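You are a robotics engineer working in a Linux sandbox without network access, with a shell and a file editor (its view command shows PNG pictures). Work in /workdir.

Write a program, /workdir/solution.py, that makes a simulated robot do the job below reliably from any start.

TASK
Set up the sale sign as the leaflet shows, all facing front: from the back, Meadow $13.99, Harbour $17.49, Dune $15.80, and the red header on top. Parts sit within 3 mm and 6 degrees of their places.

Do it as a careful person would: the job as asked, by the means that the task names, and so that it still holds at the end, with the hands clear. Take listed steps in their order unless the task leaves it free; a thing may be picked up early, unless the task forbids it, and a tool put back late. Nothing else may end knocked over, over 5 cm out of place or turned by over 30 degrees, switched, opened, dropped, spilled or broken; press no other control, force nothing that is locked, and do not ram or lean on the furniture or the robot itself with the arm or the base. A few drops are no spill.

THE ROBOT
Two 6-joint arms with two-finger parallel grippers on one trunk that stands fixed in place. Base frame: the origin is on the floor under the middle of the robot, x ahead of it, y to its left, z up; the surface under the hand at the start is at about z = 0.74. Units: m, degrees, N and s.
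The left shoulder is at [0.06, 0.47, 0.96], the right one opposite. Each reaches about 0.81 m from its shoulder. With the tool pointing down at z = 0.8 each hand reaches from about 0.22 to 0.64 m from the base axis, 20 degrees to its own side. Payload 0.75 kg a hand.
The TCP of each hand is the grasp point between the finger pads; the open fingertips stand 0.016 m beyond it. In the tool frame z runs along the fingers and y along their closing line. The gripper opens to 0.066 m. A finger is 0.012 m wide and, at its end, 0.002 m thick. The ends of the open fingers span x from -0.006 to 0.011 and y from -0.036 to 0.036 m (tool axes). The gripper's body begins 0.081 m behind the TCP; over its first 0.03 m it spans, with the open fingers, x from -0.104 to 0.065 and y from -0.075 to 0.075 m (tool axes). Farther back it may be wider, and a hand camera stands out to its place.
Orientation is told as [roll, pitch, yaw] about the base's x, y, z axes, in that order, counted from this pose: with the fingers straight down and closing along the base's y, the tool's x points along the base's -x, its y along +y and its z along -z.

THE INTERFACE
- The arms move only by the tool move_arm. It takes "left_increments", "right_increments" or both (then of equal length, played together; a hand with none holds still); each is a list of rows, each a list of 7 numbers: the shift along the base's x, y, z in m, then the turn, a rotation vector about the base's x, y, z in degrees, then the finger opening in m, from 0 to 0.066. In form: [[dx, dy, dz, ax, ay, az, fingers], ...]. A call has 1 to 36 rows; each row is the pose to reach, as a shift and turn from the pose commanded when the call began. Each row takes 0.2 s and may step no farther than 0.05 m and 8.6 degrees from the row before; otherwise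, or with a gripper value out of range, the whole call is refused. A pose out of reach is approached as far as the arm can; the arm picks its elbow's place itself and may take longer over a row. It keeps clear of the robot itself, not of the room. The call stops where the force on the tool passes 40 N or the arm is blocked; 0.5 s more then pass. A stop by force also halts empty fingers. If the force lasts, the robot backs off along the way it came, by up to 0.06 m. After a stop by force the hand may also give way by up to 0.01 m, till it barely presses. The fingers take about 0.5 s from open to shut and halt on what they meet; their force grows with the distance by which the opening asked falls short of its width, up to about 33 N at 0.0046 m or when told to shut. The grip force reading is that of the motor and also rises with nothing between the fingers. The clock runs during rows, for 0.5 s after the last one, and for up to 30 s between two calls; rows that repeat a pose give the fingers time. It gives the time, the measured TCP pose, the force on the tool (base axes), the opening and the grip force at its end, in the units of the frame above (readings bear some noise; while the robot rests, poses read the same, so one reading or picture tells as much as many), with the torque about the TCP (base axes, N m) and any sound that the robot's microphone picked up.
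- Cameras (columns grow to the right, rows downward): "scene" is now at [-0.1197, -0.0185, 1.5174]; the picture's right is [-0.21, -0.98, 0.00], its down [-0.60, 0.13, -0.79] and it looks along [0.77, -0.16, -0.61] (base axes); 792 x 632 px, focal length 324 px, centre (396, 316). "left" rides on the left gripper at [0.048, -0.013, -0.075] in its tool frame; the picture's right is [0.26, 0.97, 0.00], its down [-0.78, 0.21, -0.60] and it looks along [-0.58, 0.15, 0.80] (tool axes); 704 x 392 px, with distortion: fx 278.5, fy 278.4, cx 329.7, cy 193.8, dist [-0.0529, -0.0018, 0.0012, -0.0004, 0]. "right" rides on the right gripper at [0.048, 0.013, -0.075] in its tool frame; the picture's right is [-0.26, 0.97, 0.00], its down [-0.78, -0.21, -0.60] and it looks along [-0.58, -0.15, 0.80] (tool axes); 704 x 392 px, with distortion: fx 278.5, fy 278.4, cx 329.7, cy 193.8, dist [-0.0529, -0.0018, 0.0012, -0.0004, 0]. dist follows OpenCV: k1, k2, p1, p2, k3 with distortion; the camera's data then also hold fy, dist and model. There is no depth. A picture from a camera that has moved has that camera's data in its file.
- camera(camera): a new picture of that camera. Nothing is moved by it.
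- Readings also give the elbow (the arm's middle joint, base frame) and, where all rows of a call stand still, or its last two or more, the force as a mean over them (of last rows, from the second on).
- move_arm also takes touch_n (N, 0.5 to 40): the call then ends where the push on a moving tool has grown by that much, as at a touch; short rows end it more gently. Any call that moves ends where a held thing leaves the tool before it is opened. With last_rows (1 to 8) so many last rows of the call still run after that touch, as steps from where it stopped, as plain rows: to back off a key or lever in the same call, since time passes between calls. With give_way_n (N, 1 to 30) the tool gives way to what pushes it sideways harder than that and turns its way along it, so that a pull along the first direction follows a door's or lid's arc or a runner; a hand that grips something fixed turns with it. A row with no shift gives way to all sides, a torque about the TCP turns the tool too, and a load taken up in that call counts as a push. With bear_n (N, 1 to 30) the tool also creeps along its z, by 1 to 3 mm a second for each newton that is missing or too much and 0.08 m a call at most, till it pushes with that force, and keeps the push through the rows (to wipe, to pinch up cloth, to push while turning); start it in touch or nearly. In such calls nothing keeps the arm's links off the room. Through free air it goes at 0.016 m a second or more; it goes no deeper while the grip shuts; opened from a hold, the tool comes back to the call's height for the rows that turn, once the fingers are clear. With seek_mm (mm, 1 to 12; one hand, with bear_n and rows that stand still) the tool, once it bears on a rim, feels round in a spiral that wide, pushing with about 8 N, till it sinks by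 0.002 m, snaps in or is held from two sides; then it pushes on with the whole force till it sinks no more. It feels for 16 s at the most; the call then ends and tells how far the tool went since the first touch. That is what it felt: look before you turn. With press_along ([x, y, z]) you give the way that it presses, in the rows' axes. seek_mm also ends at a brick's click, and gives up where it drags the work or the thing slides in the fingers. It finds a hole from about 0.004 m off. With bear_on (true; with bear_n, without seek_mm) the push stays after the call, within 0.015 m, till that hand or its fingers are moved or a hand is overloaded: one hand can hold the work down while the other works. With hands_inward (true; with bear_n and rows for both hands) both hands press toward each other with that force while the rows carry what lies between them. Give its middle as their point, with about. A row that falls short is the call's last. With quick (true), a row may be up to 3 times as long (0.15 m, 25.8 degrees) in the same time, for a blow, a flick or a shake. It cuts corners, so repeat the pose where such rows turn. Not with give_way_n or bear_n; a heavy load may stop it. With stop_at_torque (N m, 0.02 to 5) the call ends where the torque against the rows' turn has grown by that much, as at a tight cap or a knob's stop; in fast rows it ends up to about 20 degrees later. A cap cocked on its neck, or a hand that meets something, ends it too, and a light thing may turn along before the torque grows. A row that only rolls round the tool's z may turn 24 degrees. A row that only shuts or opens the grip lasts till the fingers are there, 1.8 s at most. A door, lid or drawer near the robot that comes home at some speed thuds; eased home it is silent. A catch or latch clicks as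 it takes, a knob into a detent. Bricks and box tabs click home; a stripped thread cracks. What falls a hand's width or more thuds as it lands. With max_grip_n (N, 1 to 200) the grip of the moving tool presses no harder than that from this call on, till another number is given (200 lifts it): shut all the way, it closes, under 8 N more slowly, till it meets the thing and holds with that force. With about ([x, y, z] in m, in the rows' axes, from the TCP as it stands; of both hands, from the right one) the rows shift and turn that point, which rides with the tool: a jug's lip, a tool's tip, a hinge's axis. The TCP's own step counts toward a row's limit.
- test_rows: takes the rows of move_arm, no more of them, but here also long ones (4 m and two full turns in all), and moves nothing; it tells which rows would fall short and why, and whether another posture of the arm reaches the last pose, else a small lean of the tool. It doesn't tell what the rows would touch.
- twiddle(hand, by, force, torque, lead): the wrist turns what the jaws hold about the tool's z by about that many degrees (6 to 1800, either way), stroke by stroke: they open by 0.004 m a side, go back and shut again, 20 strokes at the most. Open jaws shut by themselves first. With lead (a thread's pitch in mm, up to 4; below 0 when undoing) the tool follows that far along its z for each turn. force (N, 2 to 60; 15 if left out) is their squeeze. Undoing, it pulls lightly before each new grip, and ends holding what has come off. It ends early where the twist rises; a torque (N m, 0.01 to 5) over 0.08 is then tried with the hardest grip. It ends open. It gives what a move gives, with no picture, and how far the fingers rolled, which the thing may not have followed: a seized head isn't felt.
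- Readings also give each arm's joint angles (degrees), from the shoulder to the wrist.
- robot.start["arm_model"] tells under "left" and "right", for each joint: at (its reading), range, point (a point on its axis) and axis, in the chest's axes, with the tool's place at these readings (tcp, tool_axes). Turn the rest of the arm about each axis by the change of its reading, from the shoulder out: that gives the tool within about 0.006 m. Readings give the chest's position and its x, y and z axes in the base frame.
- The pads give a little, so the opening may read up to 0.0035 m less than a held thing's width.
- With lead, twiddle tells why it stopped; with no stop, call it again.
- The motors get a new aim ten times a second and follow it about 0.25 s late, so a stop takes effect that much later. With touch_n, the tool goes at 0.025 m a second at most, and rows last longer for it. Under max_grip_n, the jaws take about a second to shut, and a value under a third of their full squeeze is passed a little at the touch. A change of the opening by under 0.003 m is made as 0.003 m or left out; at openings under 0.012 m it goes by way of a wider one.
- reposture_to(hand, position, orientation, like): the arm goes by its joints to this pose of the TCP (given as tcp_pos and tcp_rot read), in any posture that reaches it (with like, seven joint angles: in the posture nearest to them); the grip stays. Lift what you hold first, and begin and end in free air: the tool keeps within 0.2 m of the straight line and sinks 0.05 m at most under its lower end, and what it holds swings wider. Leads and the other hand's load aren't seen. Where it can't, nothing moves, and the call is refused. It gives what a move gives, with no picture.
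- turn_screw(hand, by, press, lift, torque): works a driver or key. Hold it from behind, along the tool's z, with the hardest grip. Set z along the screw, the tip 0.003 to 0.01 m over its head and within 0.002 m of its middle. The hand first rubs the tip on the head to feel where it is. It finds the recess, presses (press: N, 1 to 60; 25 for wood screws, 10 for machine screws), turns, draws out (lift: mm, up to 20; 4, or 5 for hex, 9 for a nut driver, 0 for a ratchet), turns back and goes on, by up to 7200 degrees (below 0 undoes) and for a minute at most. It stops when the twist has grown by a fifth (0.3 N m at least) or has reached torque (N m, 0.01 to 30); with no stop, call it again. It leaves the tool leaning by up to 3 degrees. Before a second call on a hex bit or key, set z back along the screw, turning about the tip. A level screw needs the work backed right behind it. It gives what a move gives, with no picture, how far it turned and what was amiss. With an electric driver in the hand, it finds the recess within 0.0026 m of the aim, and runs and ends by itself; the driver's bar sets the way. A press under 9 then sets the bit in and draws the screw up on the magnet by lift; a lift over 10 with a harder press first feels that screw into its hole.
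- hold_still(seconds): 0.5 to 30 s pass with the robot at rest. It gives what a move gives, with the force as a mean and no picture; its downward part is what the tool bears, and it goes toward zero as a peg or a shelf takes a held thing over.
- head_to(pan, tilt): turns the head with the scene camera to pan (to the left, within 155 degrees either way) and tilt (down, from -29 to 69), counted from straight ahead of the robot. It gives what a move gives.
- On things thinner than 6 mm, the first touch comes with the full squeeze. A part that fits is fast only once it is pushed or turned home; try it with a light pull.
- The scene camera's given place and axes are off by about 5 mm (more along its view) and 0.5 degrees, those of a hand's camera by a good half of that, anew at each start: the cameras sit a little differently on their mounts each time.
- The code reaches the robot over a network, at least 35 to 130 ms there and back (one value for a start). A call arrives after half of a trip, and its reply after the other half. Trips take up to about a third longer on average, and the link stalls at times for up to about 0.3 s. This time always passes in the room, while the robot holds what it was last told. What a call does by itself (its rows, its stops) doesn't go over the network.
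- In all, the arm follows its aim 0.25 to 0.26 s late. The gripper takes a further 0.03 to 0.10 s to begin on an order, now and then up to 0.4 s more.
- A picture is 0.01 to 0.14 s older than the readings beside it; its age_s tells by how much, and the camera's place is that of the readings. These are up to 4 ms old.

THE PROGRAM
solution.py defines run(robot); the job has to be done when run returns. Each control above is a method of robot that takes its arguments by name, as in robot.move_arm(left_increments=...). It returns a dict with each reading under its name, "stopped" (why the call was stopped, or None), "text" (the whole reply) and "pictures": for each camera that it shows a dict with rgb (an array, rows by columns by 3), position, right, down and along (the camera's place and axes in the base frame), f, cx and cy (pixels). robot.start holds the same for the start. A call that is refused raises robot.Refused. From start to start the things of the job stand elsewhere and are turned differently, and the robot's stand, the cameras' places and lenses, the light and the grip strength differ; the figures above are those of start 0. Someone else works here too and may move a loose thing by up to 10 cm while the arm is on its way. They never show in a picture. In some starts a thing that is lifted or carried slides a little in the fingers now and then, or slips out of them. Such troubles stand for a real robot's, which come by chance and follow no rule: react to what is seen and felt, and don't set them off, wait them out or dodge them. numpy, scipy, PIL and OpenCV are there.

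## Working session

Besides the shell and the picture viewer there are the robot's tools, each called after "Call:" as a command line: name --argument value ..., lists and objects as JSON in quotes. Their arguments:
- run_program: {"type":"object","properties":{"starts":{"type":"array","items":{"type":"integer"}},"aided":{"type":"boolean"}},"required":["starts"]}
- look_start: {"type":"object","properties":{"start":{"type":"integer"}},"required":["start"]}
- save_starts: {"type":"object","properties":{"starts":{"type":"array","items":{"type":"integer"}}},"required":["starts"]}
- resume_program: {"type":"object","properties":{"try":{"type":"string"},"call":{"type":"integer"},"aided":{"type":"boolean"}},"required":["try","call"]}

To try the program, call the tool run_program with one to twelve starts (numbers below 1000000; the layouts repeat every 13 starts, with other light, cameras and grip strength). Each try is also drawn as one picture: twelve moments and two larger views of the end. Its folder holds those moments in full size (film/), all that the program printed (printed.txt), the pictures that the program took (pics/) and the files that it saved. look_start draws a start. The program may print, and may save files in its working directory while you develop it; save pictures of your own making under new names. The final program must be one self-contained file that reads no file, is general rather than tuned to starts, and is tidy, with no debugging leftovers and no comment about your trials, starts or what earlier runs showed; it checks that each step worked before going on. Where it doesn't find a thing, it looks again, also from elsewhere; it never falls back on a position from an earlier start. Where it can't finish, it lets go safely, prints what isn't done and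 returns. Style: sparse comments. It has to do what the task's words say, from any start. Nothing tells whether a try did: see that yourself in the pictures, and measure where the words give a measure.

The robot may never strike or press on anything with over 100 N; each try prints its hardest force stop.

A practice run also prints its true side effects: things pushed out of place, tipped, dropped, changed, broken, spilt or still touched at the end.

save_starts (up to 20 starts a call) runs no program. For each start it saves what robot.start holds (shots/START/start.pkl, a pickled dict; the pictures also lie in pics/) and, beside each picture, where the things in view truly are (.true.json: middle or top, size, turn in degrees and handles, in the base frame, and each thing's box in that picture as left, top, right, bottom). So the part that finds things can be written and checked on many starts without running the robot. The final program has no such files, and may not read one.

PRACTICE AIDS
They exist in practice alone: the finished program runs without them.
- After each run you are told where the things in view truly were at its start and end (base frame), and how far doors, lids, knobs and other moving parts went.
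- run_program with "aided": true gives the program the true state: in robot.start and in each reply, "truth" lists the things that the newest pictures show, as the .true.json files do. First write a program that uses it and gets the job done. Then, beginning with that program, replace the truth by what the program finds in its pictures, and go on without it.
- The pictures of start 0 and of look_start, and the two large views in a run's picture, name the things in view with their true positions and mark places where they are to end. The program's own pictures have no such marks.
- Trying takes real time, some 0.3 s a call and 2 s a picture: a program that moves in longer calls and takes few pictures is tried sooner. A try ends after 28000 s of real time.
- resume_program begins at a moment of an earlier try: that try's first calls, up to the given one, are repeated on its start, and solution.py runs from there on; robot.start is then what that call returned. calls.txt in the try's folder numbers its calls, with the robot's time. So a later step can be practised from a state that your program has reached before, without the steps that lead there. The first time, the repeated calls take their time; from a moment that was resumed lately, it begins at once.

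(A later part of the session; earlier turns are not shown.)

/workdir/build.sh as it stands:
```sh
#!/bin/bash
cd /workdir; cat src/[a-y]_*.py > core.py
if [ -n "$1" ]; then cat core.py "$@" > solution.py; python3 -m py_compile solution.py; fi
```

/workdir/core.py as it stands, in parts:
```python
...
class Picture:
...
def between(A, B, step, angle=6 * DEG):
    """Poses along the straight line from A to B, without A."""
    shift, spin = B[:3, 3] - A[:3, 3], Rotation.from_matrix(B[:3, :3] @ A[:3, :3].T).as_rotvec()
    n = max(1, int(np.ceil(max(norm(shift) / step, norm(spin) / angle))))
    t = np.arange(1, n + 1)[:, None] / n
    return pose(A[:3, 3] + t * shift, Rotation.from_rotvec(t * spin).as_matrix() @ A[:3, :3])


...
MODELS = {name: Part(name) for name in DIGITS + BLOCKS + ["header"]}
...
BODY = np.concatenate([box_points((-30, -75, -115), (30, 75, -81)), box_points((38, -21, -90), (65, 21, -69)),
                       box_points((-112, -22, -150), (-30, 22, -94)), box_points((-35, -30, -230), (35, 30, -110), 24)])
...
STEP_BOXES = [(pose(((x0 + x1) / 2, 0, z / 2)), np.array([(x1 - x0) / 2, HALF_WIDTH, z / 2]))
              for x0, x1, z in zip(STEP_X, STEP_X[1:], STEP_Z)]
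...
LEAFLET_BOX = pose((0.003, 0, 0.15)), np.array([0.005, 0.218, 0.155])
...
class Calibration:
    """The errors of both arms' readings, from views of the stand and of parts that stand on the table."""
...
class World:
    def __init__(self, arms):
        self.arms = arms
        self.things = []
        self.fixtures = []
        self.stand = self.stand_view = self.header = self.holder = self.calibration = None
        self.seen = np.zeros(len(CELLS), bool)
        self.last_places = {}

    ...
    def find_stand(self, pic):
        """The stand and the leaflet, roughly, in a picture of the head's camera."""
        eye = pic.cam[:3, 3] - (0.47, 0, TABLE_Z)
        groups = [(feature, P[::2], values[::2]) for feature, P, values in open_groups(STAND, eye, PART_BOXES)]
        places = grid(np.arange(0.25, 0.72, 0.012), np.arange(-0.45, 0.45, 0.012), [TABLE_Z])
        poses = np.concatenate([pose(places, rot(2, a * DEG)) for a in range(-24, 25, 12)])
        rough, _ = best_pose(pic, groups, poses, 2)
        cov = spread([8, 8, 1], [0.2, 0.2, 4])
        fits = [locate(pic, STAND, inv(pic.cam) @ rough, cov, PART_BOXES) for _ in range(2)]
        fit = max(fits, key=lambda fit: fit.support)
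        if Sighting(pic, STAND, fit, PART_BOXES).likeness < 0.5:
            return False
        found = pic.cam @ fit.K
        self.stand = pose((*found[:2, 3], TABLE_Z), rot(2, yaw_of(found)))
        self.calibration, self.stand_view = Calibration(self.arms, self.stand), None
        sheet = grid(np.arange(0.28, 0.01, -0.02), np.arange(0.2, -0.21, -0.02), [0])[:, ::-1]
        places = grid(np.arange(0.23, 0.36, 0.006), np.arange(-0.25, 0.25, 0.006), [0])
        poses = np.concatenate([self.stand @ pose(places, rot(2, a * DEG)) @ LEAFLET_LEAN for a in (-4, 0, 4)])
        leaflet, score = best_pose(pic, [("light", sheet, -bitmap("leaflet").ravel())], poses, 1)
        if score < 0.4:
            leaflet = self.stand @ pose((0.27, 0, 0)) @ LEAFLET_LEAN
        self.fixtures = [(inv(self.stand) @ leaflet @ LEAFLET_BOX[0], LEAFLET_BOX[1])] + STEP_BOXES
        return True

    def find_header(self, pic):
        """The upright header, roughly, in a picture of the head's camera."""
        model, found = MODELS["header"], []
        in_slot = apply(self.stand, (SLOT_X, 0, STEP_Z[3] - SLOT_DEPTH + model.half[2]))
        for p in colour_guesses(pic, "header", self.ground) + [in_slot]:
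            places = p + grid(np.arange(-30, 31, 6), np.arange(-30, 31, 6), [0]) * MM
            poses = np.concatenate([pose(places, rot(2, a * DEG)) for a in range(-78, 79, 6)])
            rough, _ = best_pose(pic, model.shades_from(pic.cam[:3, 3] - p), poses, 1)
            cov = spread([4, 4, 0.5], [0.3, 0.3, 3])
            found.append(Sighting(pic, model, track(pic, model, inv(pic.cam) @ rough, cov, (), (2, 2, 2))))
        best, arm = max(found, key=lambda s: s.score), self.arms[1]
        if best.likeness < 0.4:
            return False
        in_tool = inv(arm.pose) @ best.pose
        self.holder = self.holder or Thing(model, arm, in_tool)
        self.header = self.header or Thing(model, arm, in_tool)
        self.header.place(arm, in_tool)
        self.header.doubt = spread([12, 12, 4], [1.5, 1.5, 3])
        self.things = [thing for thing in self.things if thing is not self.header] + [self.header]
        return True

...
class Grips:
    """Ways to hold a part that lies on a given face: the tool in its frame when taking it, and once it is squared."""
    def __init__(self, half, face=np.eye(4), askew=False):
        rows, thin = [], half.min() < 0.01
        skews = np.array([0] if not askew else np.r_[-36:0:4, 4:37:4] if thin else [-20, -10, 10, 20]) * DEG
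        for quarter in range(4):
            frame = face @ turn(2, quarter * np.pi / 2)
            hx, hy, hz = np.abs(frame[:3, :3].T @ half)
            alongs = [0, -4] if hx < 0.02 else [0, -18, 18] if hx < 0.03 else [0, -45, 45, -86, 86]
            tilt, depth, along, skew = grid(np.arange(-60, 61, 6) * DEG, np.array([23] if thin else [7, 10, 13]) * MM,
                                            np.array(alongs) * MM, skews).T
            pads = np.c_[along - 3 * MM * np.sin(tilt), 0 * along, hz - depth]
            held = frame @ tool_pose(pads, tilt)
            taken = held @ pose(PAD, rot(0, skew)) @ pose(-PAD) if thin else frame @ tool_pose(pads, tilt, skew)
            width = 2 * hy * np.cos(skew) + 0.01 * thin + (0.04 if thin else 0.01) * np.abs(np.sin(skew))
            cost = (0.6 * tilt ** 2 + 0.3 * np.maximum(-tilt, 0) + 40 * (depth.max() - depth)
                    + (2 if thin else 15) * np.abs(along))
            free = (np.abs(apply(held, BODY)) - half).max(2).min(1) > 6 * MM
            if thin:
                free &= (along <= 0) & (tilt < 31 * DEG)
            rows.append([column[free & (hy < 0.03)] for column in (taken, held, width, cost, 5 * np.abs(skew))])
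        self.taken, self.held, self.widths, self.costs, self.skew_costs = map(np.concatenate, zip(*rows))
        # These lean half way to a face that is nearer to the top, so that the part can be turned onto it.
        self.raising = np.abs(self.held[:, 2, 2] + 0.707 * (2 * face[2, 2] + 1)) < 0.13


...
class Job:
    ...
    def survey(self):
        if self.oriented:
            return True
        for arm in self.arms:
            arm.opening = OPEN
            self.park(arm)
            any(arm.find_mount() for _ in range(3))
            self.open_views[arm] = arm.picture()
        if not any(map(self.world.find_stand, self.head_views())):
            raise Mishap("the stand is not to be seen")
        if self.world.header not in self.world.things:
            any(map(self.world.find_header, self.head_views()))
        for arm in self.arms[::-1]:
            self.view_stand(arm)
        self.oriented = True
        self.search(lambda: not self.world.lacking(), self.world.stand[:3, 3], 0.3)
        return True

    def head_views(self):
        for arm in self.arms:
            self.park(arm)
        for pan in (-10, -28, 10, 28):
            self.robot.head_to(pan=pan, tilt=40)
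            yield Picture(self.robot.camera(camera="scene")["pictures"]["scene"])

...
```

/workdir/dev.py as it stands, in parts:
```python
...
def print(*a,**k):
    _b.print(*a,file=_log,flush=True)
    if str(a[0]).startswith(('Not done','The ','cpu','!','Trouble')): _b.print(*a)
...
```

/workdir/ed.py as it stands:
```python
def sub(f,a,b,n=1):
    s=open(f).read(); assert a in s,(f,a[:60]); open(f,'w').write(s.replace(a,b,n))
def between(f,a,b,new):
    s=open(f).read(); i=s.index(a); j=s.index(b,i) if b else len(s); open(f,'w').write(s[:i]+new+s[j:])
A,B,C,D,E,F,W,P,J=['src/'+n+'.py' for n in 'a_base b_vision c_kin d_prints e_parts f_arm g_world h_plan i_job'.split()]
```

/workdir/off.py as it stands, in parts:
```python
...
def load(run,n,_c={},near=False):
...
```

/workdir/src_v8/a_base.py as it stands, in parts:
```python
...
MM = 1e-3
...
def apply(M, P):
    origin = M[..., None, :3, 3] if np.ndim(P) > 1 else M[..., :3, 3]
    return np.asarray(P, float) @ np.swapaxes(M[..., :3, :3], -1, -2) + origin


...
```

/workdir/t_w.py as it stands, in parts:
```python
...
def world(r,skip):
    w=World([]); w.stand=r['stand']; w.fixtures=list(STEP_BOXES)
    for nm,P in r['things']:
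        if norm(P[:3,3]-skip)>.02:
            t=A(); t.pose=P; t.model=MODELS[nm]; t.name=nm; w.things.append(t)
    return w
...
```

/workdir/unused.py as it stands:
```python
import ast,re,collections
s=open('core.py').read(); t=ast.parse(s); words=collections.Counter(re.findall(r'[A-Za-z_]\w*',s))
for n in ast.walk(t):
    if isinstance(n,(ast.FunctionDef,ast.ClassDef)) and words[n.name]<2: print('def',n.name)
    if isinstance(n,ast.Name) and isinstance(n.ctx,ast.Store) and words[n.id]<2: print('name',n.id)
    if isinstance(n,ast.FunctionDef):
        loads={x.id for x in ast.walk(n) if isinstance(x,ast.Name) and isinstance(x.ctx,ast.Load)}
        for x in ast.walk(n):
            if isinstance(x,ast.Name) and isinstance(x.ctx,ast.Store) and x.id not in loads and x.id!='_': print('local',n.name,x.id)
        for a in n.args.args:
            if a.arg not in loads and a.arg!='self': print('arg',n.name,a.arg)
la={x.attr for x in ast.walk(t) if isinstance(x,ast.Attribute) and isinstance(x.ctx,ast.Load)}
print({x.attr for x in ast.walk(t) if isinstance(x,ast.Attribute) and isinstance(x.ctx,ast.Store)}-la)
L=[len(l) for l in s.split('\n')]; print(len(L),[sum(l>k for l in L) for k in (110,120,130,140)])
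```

View /workdir/v/a.jpg

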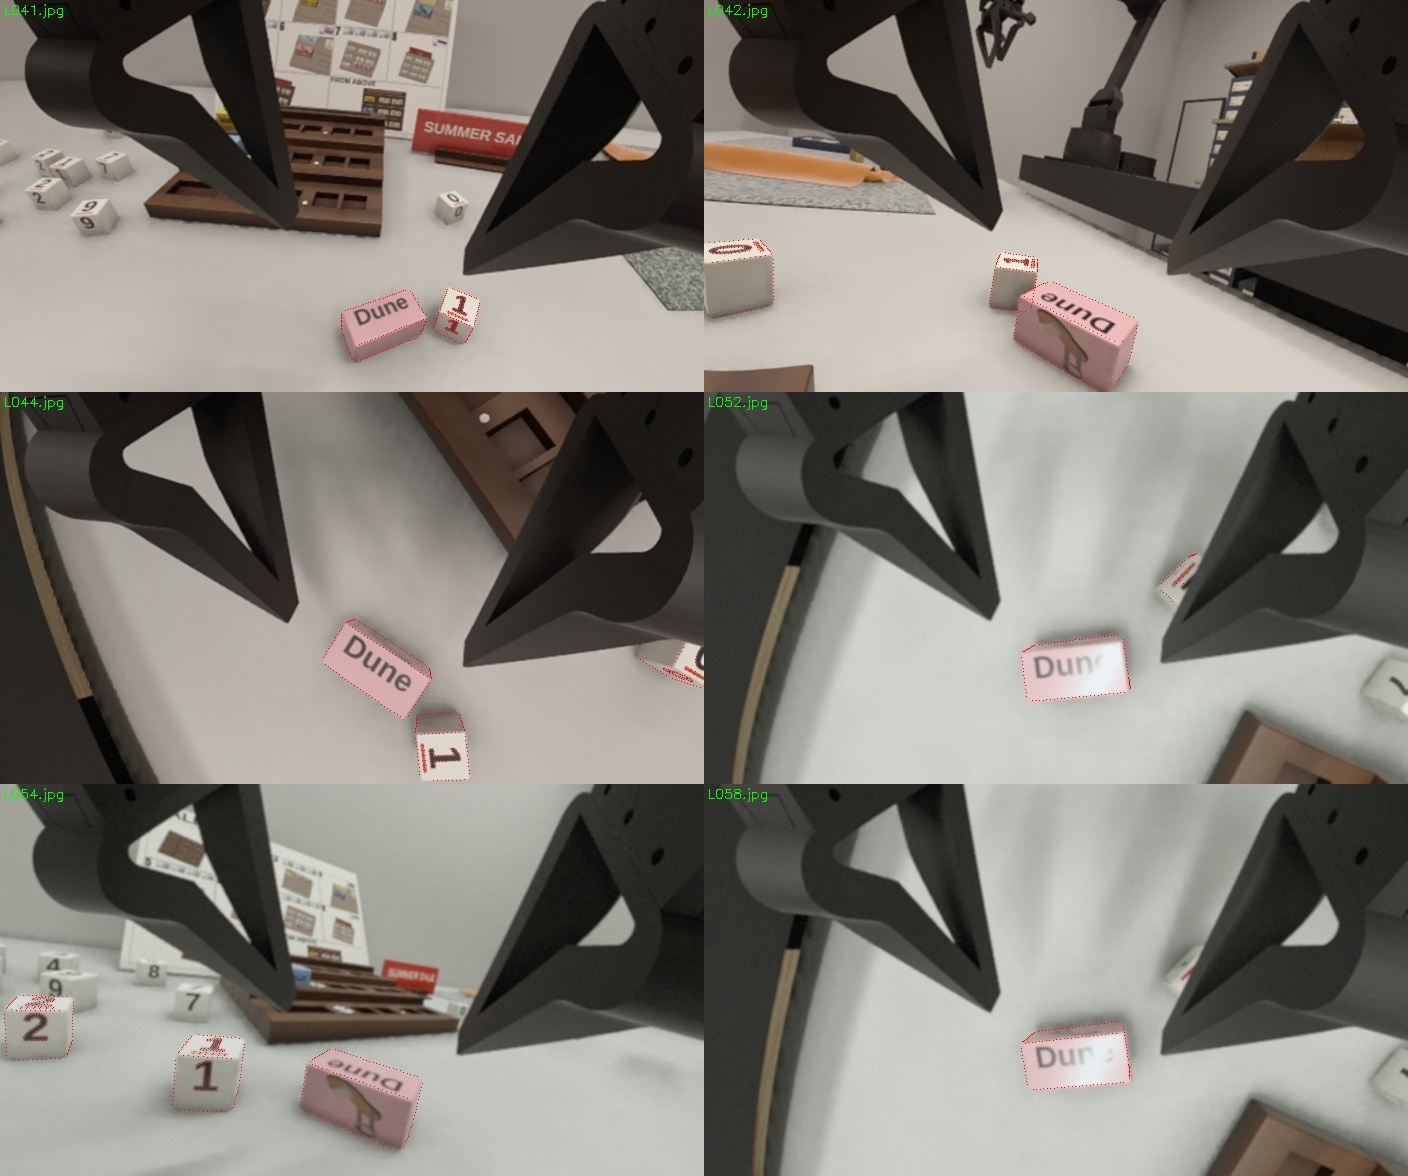

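```bash
cd /workdir && python3 - <<'E'
from ed import *
sub(P,'''            free = (np.abs(apply(held, BODY)) - half).max(2).min(1) > 6 * MM
''','''            swivels = 2 * hy * np.abs(np.tan(skew)) < 11 * MM
            free = swivels & ((np.abs(apply(held, BODY)) - half).max(2).min(1) > 6 * MM)
''')
E
cat src/a_base.py; cut -c1-125 src/d_prints.py | awk 'NR<14 || /def |^#|^[A-Z]/' | head -50; sed -n 1,95p src/e_parts.py
```

```text
"""Set up the sale sign: three rows of a style block and four digits, then the header."""
import itertools

import cv2
import numpy as np
from numpy.linalg import inv, norm
from scipy.spatial import ConvexHull
from scipy.spatial.transform import Rotation

MM = 1e-3
DEG = np.pi / 180
TABLE_Z = 0.74
RNG = np.random.default_rng(0)


# ---------------------------------------------------------------- frames

def pose(p=(0, 0, 0), R=np.eye(3)):
    R, p = np.asarray(R, float), np.asarray(p, float)
    M = np.zeros(np.broadcast_shapes(R.shape[:-2], p.shape[:-1]) + (4, 4))
    M[..., :3, :3], M[..., :3, 3], M[..., 3, 3] = R, p, 1
    return M


def rot(axis, angle):
    c, s = np.cos(angle), np.sin(angle)
    i, j = (axis + 1) % 3, (axis + 2) % 3
    R = np.zeros(np.shape(angle) + (3, 3))
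    R[..., axis, axis] = 1
    R[..., i, i], R[..., i, j], R[..., j, i], R[..., j, j] = c, -s, s, c
    return R


def turn(axis, angle):
    return pose(R=rot(axis, angle))


def twist(x):
    x = np.asarray(x, float)
    return pose(x[..., :3], Rotation.from_rotvec(x[..., 3:]).as_matrix())


def untwist(M):
    return np.concatenate([M[..., :3, 3], Rotation.from_matrix(M[..., :3, :3]).as_rotvec()], -1)


def apply(M, P):
    origin = M[..., None, :3, 3] if np.ndim(P) > 1 else M[..., :3, 3]
    return np.asarray(P, float) @ np.swapaxes(M[..., :3, :3], -1, -2) + origin


def shifted(M, d):
    return pose(d) @ M


def yaw_of(M):
    return np.arctan2(M[1, 0] - M[0, 1], M[0, 0] + M[1, 1])


def tilt_of(M):
    return np.arccos(np.clip(M[2, 2], -1, 1))


def angle_between(A, B):
    return norm(untwist(inv(A) @ B)[..., 3:], axis=-1)


def unit(v):
    return v / np.maximum(norm(v, axis=-1, keepdims=True), 1e-12)


def spread(shift, angle):
    """Covariance of a pose, from standard deviations in mm and degrees."""
    return np.diag(np.r_[np.ones(3) * shift * MM, np.ones(3) * angle * DEG] ** 2)


def moved_cov(cov, M):
    """A pose covariance of frame A, told in the frame B = A @ M."""
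    Rt, p = M[:3, :3].T, M[:3, 3]
    A = np.block([[Rt, -Rt @ np.cross(np.eye(3), p)], [np.zeros((3, 3)), Rt]])
    return A @ cov @ A.T


def grid(*axes):
    return np.array(list(itertools.product(*axes)), float)


# ---------------------------------------------------------------- the parts

# Ink of the prints from 0 to 9, row by row, in cells of 1 mm (digits), 2 (blocks), 2.5 (header) and 20 (leaflet).
PRINTS = {
    "0": "0001466641000 0017999997200 0069975799600 0299710179820 0499400049950 0699200029960 "
         "0799200018970 0799200028970 0899100018970 0799200028970 0799200029960 0699300039950 "
         "0399500069930 0189842499700 0049999999300 0004899973000 0000023200000",
    "1": "0000134430000 0002689950000 0048999950000 0288559950000 0262049950000 0000049950000 "
         "0000049950000 0000049950000 0000049950000 0000039950000 0000049950000 0000049950000 "
         "0000049950000 0122259962220 0399999999982 0388888888871 0011111111110",
    "2": "0002567652000 0048999998400 0289965799820 0599500169940 0355200049950 0000000059940 "

ROWS = [(2, "meadow", "1399"), (1, "harbour", "1749"), (0, "dune", "1580")]
WANTED = [name for _, block, price in ROWS for name in (block, *price)]
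DIGITS = [name for name in PRINTS if name.isdigit()]
BLOCKS = ["meadow", "harbour", "dune"]
PART_HEIGHT = 28 * MM
HOLDER_FLOOR = 6 * MM
BEVEL = 1.1 * MM
GRAZING = 0.2
FACES = Rotation.create_group("O").as_matrix()
UNDERLINE = rectangle(-9.8 * MM, 0, 0, 0.75 * MM, 7.95 * MM)


def resting(M):
    """The turn from a part's frame to the one of its 24 frames that is most nearly upright."""
    return pose(R=FACES[np.argmax((M[:3, :3] @ FACES)[:, 2, 2] + 1e-6 * np.trace(FACES, axis1=1, axis2=2))])


def levelled(M, noise=3.5 * DEG):
    """A measured pose without its tilt, if that is small enough to be noise."""
    face = resting(M)
    return pose(M[:3, 3], rot(2, yaw_of(M @ face))) @ inv(face) if tilt_of(M @ face) < noise else M


def bitmap(name):
    return np.array([[int(c) / 9 for c in row] for row in PRINTS[name].split()], np.float32)


def top_print(digit, P):
    """The darkness of a cube's top at these points."""
    uv = np.stack([7 - P[..., 1] / MM, 10 - P[..., 0] / MM], -1)
    middle = UNDERLINE.mean(0)[:2]
    line = np.clip((UNDERLINE[2, :2] - middle - np.abs(P[..., :2] - middle)) / MM + 0.5, 0, 1)
    return sample(np.pad(bitmap(digit), 1), uv) + 0.8 * line.prod(-1)


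def contrast(feature, marked, unmarked):
    marked, unmarked = np.concatenate(marked), np.concatenate(unmarked)
    return feature, np.r_[marked, unmarked], np.r_[np.ones(len(marked)), np.zeros(len(unmarked))]


class Part(Model):
    """A box with its origin in its middle, x to its back and z to its top. A bare one leaves out the prints."""
    coarsest = 4

    def __init__(self, name, bare=False):
        super().__init__()
        self.name, self.bare = name, bare
        self.half = np.array([13, 13, 14] if name in DIGITS else [13, 28, 14] if name in BLOCKS else [3, 100, 35]) * MM
        if bare:
            self.half = np.where(self.half < 0.02, 13.5 * MM, self.half)
        axes, r = np.eye(3), self.half - BEVEL
        for k, a, b in itertools.product(range(3), (1, -1), (1, -1)):
            u, v = a * axes[k - 1], b * axes[k - 2]
            self.add_line((u + v - axes[k]) * r, (u + v + axes[k]) * r, (u, v), min(r[k] / 2.5, max(2 * MM, r[k] / 20)))
        self.rim = len(self.edge)
        self.symmetries = FACES[np.isclose(np.abs(FACES) @ self.half, self.half).all(1)]
        if bare:
            self.least_likeness, self.least_support, self.play = 0.42, 0.7, 0.5 * MM
        elif name in DIGITS:
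            self.least_likeness = 0.6
            self.print_digit()
        elif name in BLOCKS:
            top, front = bitmap(name + " top").ravel(), bitmap(name + " front").ravel()
            across = np.arange(25, -26, -2)
            self.add_shade("light", grid(np.arange(11, -12, -2), across, [14]) * MM, -top, UP)
            self.add_shade("light", grid(np.arange(11, -2, -2), across, [-13])[:, ::-1] * MM, -front, FRONT)
        else:
            self.coarsest, self.least_facing = 8, 0.3
            self.least_likeness, self.least_support, self.clear_margin = 0.65, 0.6, 0.28
            P = grid(np.arange(21.25, -4, -2.5), np.arange(92.5, -93, -2.5), [-3])[:, ::-1] * MM
            self.add_shade("light", P, np.pad(bitmap(name), 2).ravel(), FRONT)

    def print_digit(self):
        def on_front(P):
            return np.c_[np.full(len(P), -self.half[0]), 0.94 * P[:, 1], 0.94 * P[:, 0] + 3.4 * MM]

        fine = cv2.resize(np.pad(bitmap(self.name), 2), None, fx=10, fy=10, interpolation=cv2.INTER_CUBIC)
        for contour in cv2.findContours((fine > 0.48).astype(np.uint8), cv2.RETR_LIST, cv2.CHAIN_APPROX_NONE)[0]:
            column, row = (contour[:, 0].T - 4.5) / 10
            P = np.c_[11 - row, 8 - column, np.full(len(row), 14)] * MM
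            for a, b in zip(P[:-8:14], P[8::14]):
                self.add_line(a, b, (UP, UP), 1, 1)
                self.add_line(*on_front(np.array([a, b])), (FRONT, FRONT), 1, 1)
        self.add_outline(UNDERLINE + self.half[2] * UP, UP, 2.6 * MM, 1)
        P = grid(np.arange(-11.3, 12, 1.5), np.arange(-10.5, 11, 1.5), [14]) * MM
        self.add_shade("light", P, -top_print(self.name, P), UP)
        P = P[P[:, 0] > -8.5 * MM]
        self.add_shade("light", on_front(P), -top_print(self.name, P), FRONT)

    def rounded_edges(self, eye):
        """The way from each rounded edge's axis to where it is seen, and how squarely its two faces meet the eye."""
        ray, sides = unit(eye - self.edge[:self.rim]), self.sides[:self.rim]
        low, high = np.sort(np.einsum("nkj,nj->nk", sides, ray), 1).T
        ridge, out = unit(sides.sum(1)), unit(np.cross(self.along[:self.rim], ray))
```

```bash
cd /workdir && grep -n -E '#|"""' src/b_vision.py src/c_kin.py | cut -c1-150; cat > t_lf.py <<'E'
from off import *
import core
out=[]
old=core.best_pose
def bp(pic,groups,poses,blur):
    r=old(pic,groups,poses,blur)
    if blur==1: out.append((r[1],r[0]))
    return r
core.best_pose=bp
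class A: errors=np.zeros(15)
for run in sorted(glob.glob('runs/032_*')+glob.glob('runs/030_*')):
    f=sorted(glob.glob(run+'/pics/*scene.png'))[1][:-4]; d=json.load(open(f+'.json')); d['rgb']=cv2.imread(f+'.png')[...,::-1]
    w=World([A,A]); ok=w.find_stand(Picture(d)); print(run[-2:],ok,'%.2f'%out[-1][0],((inv(w.stand)@out[-1][1])[:2,3]*1e3).round(),end='; ')
E
./build.sh; time python3 t_lf.py
```

```text
src/b_vision.py:3:# ---------------------------------------------------------------- pictures
src/b_vision.py:5:# One finger in the tool frame, y counted from half the opening: its blade and its root.
src/b_vision.py:47:        """Which points, told in the camera's frame, lie in the open part of the picture."""
src/b_vision.py:57:        """Leave out the pixels of a convex body, given by its corners in the camera's frame."""
src/b_vision.py:86:        """How much each pixel has of a part's colour, from 0 to 1."""
src/b_vision.py:100:# Hue and its half width in degrees, strength, and least brightness against the table.
src/b_vision.py:106:    """What a thing looks like, in its own frame: oriented edge points and groups of shaded points."""
src/b_vision.py:118:        """sign: +1 if the picture is darker to the left of a -> b, as seen from outside."""
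src/b_vision.py:139:        """The edge points, and which of them face the eye."""
src/b_vision.py:148:    """Which points a box (its pose, half sizes) hides from the eye."""
src/b_vision.py:165:    """Mean correlation between the shaded points and the picture, for each pose K (model to camera)."""
src/b_vision.py:189:    """Coarse pose by the cross-entropy method, about K with covariance cov."""
src/b_vision.py:210:    """The nearest strong edge across each point: its offset in pixels, its strength, the normals."""
src/b_vision.py:233:    """Fit the model's edges to the picture. cov is that of the pose `anchor` (K if not given)."""
src/b_vision.py:263:    """A coarse search, followed by the edge fit. It may be led by a model of the outline alone."""
src/b_vision.py:268:# ---------------------------------------------------------------- the stand
src/b_vision.py:270:# The stand's frame: origin under the middle of its front edge, x to the back, y to the left.
src/b_vision.py:360:    """The outline of the open fingers, which shows how the camera sits on the hand."""
src/c_kin.py:3:# ---------------------------------------------------------------- the arms' geometry
src/c_kin.py:12:    """The frames of the six joints, and the tool's pose."""
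src/c_kin.py:51:    """Where each joint rests against its aim after it has turned forwards, and backwards."""
src/c_kin.py:63:    """Poses along the straight line from A to B, without A."""
64 True 0.92 [284.  44.]; 65 True 0.94 [278.  14.]; 66 True 0.94 [278.  50.]; 67 True 0.92 [278. -16.]; 68 True 0.94 [272.  38.]; 69 True 0.93 [278. -10.]; 70 True 0.93 [260.  14.]; 71 True 0.94 [ 278. -106.]; 72 True 0.95 [260.  32.]; 73 True 0.90 [272. -76.]; 74 True 0.92 [272.  -4.]; 75 True 0.91 [284.  80.]; 76 True 0.92 [266.  86.]; 77 True 0.93 [272.  44.]; 78 True 0.95 [266.  14.]; 79 True 0.95 [272.  50.]; 80 True 0.92 [266. -16.]; 81 True 0.91 [260.  38.]; 82 True 0.93 [284.  -4.]; 83 True 0.94 [272.  14.]; 84 True 0.94 [ 278. -100.]; 85 True 0.92 [254.  32.]; 86 True 0.90 [254. -70.]; 87 True 0.94 [266.  -4.]; 
real	0m15.299s
user	0m12.917s
sys	0m3.428s
```

```bash
cd /workdir && python3 - <<'E'
from ed import *
sub(W,'''        """The stand and the leaflet, roughly, in a picture of the head's camera."""''','''        """The stand, roughly, in a picture of the head's camera."""''')
sub(W,'''        self.calibration, self.stand_view = Calibration(self.arms, self.stand), None
''','''        self.calibration, self.stand_view = Calibration(self.arms, self.stand), None
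        return True

    def find_leaflet(self, pic):
        """The leaflet behind the stand, which the hands have to keep clear of."""
''')
between(W,'''        if score < 0.4:
            leaflet''','''    def find_header''','''        if score < 0.4:
            return False
        self.fixtures = STEP_BOXES + [(inv(self.stand) @ leaflet @ LEAFLET_BOX[0], LEAFLET_BOX[1])]
        return True

''')
sub(W,"        self.fixtures = []\n","        self.fixtures = STEP_BOXES\n")
sub(J,'''        if self.world.header not in self.world.things:
''','''        any(map(self.world.find_leaflet, self.head_views()))
        if self.world.header not in self.world.things:
''')
E
./build.sh && cp core.py solution.py && cp core.py core_041.py && rm -rf src_v9 && cp -r src src_v9 && python3 -m py_compile solution.py && python3 unused.py; awk 'length>120' solution.py | wc -l; grep -n fixtures solution.py | cut -c1-120; python3 - <<'E'
from core import *
for nm in ('1','dune','header'):
    for askew in (False,True):
        g=Grips(MODELS[nm].half,askew=askew); print(nm,askew,len(g.widths),np.unique((g.widths*1e3).round()))
E
diff core_032.py solution.py | grep -c '^[<>]'
```

```text
def run
arg hidden eye
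arg entered tries
set()
2149 [75, 0, 0, 0]
0
1088:        self.fixtures = STEP_BOXES
1131:        self.fixtures = STEP_BOXES + [(inv(self.stand) @ leaflet @ LEAFLET_BOX[0], LEAFLET_BOX[1])]
1159:        return boxes + [(self.stand @ M, half) for M, half in self.fixtures] + [TRUNK_BOX]
1 False 504 [26.]
1 True 2016 [27. 28.]
dune False 630 [26. 56.]
dune True 2016 [27. 28. 57.]
header False 72 [16.]
header True 1296 [19. 22. 24. 27. 29. 32. 34. 36. 38.]
51
```

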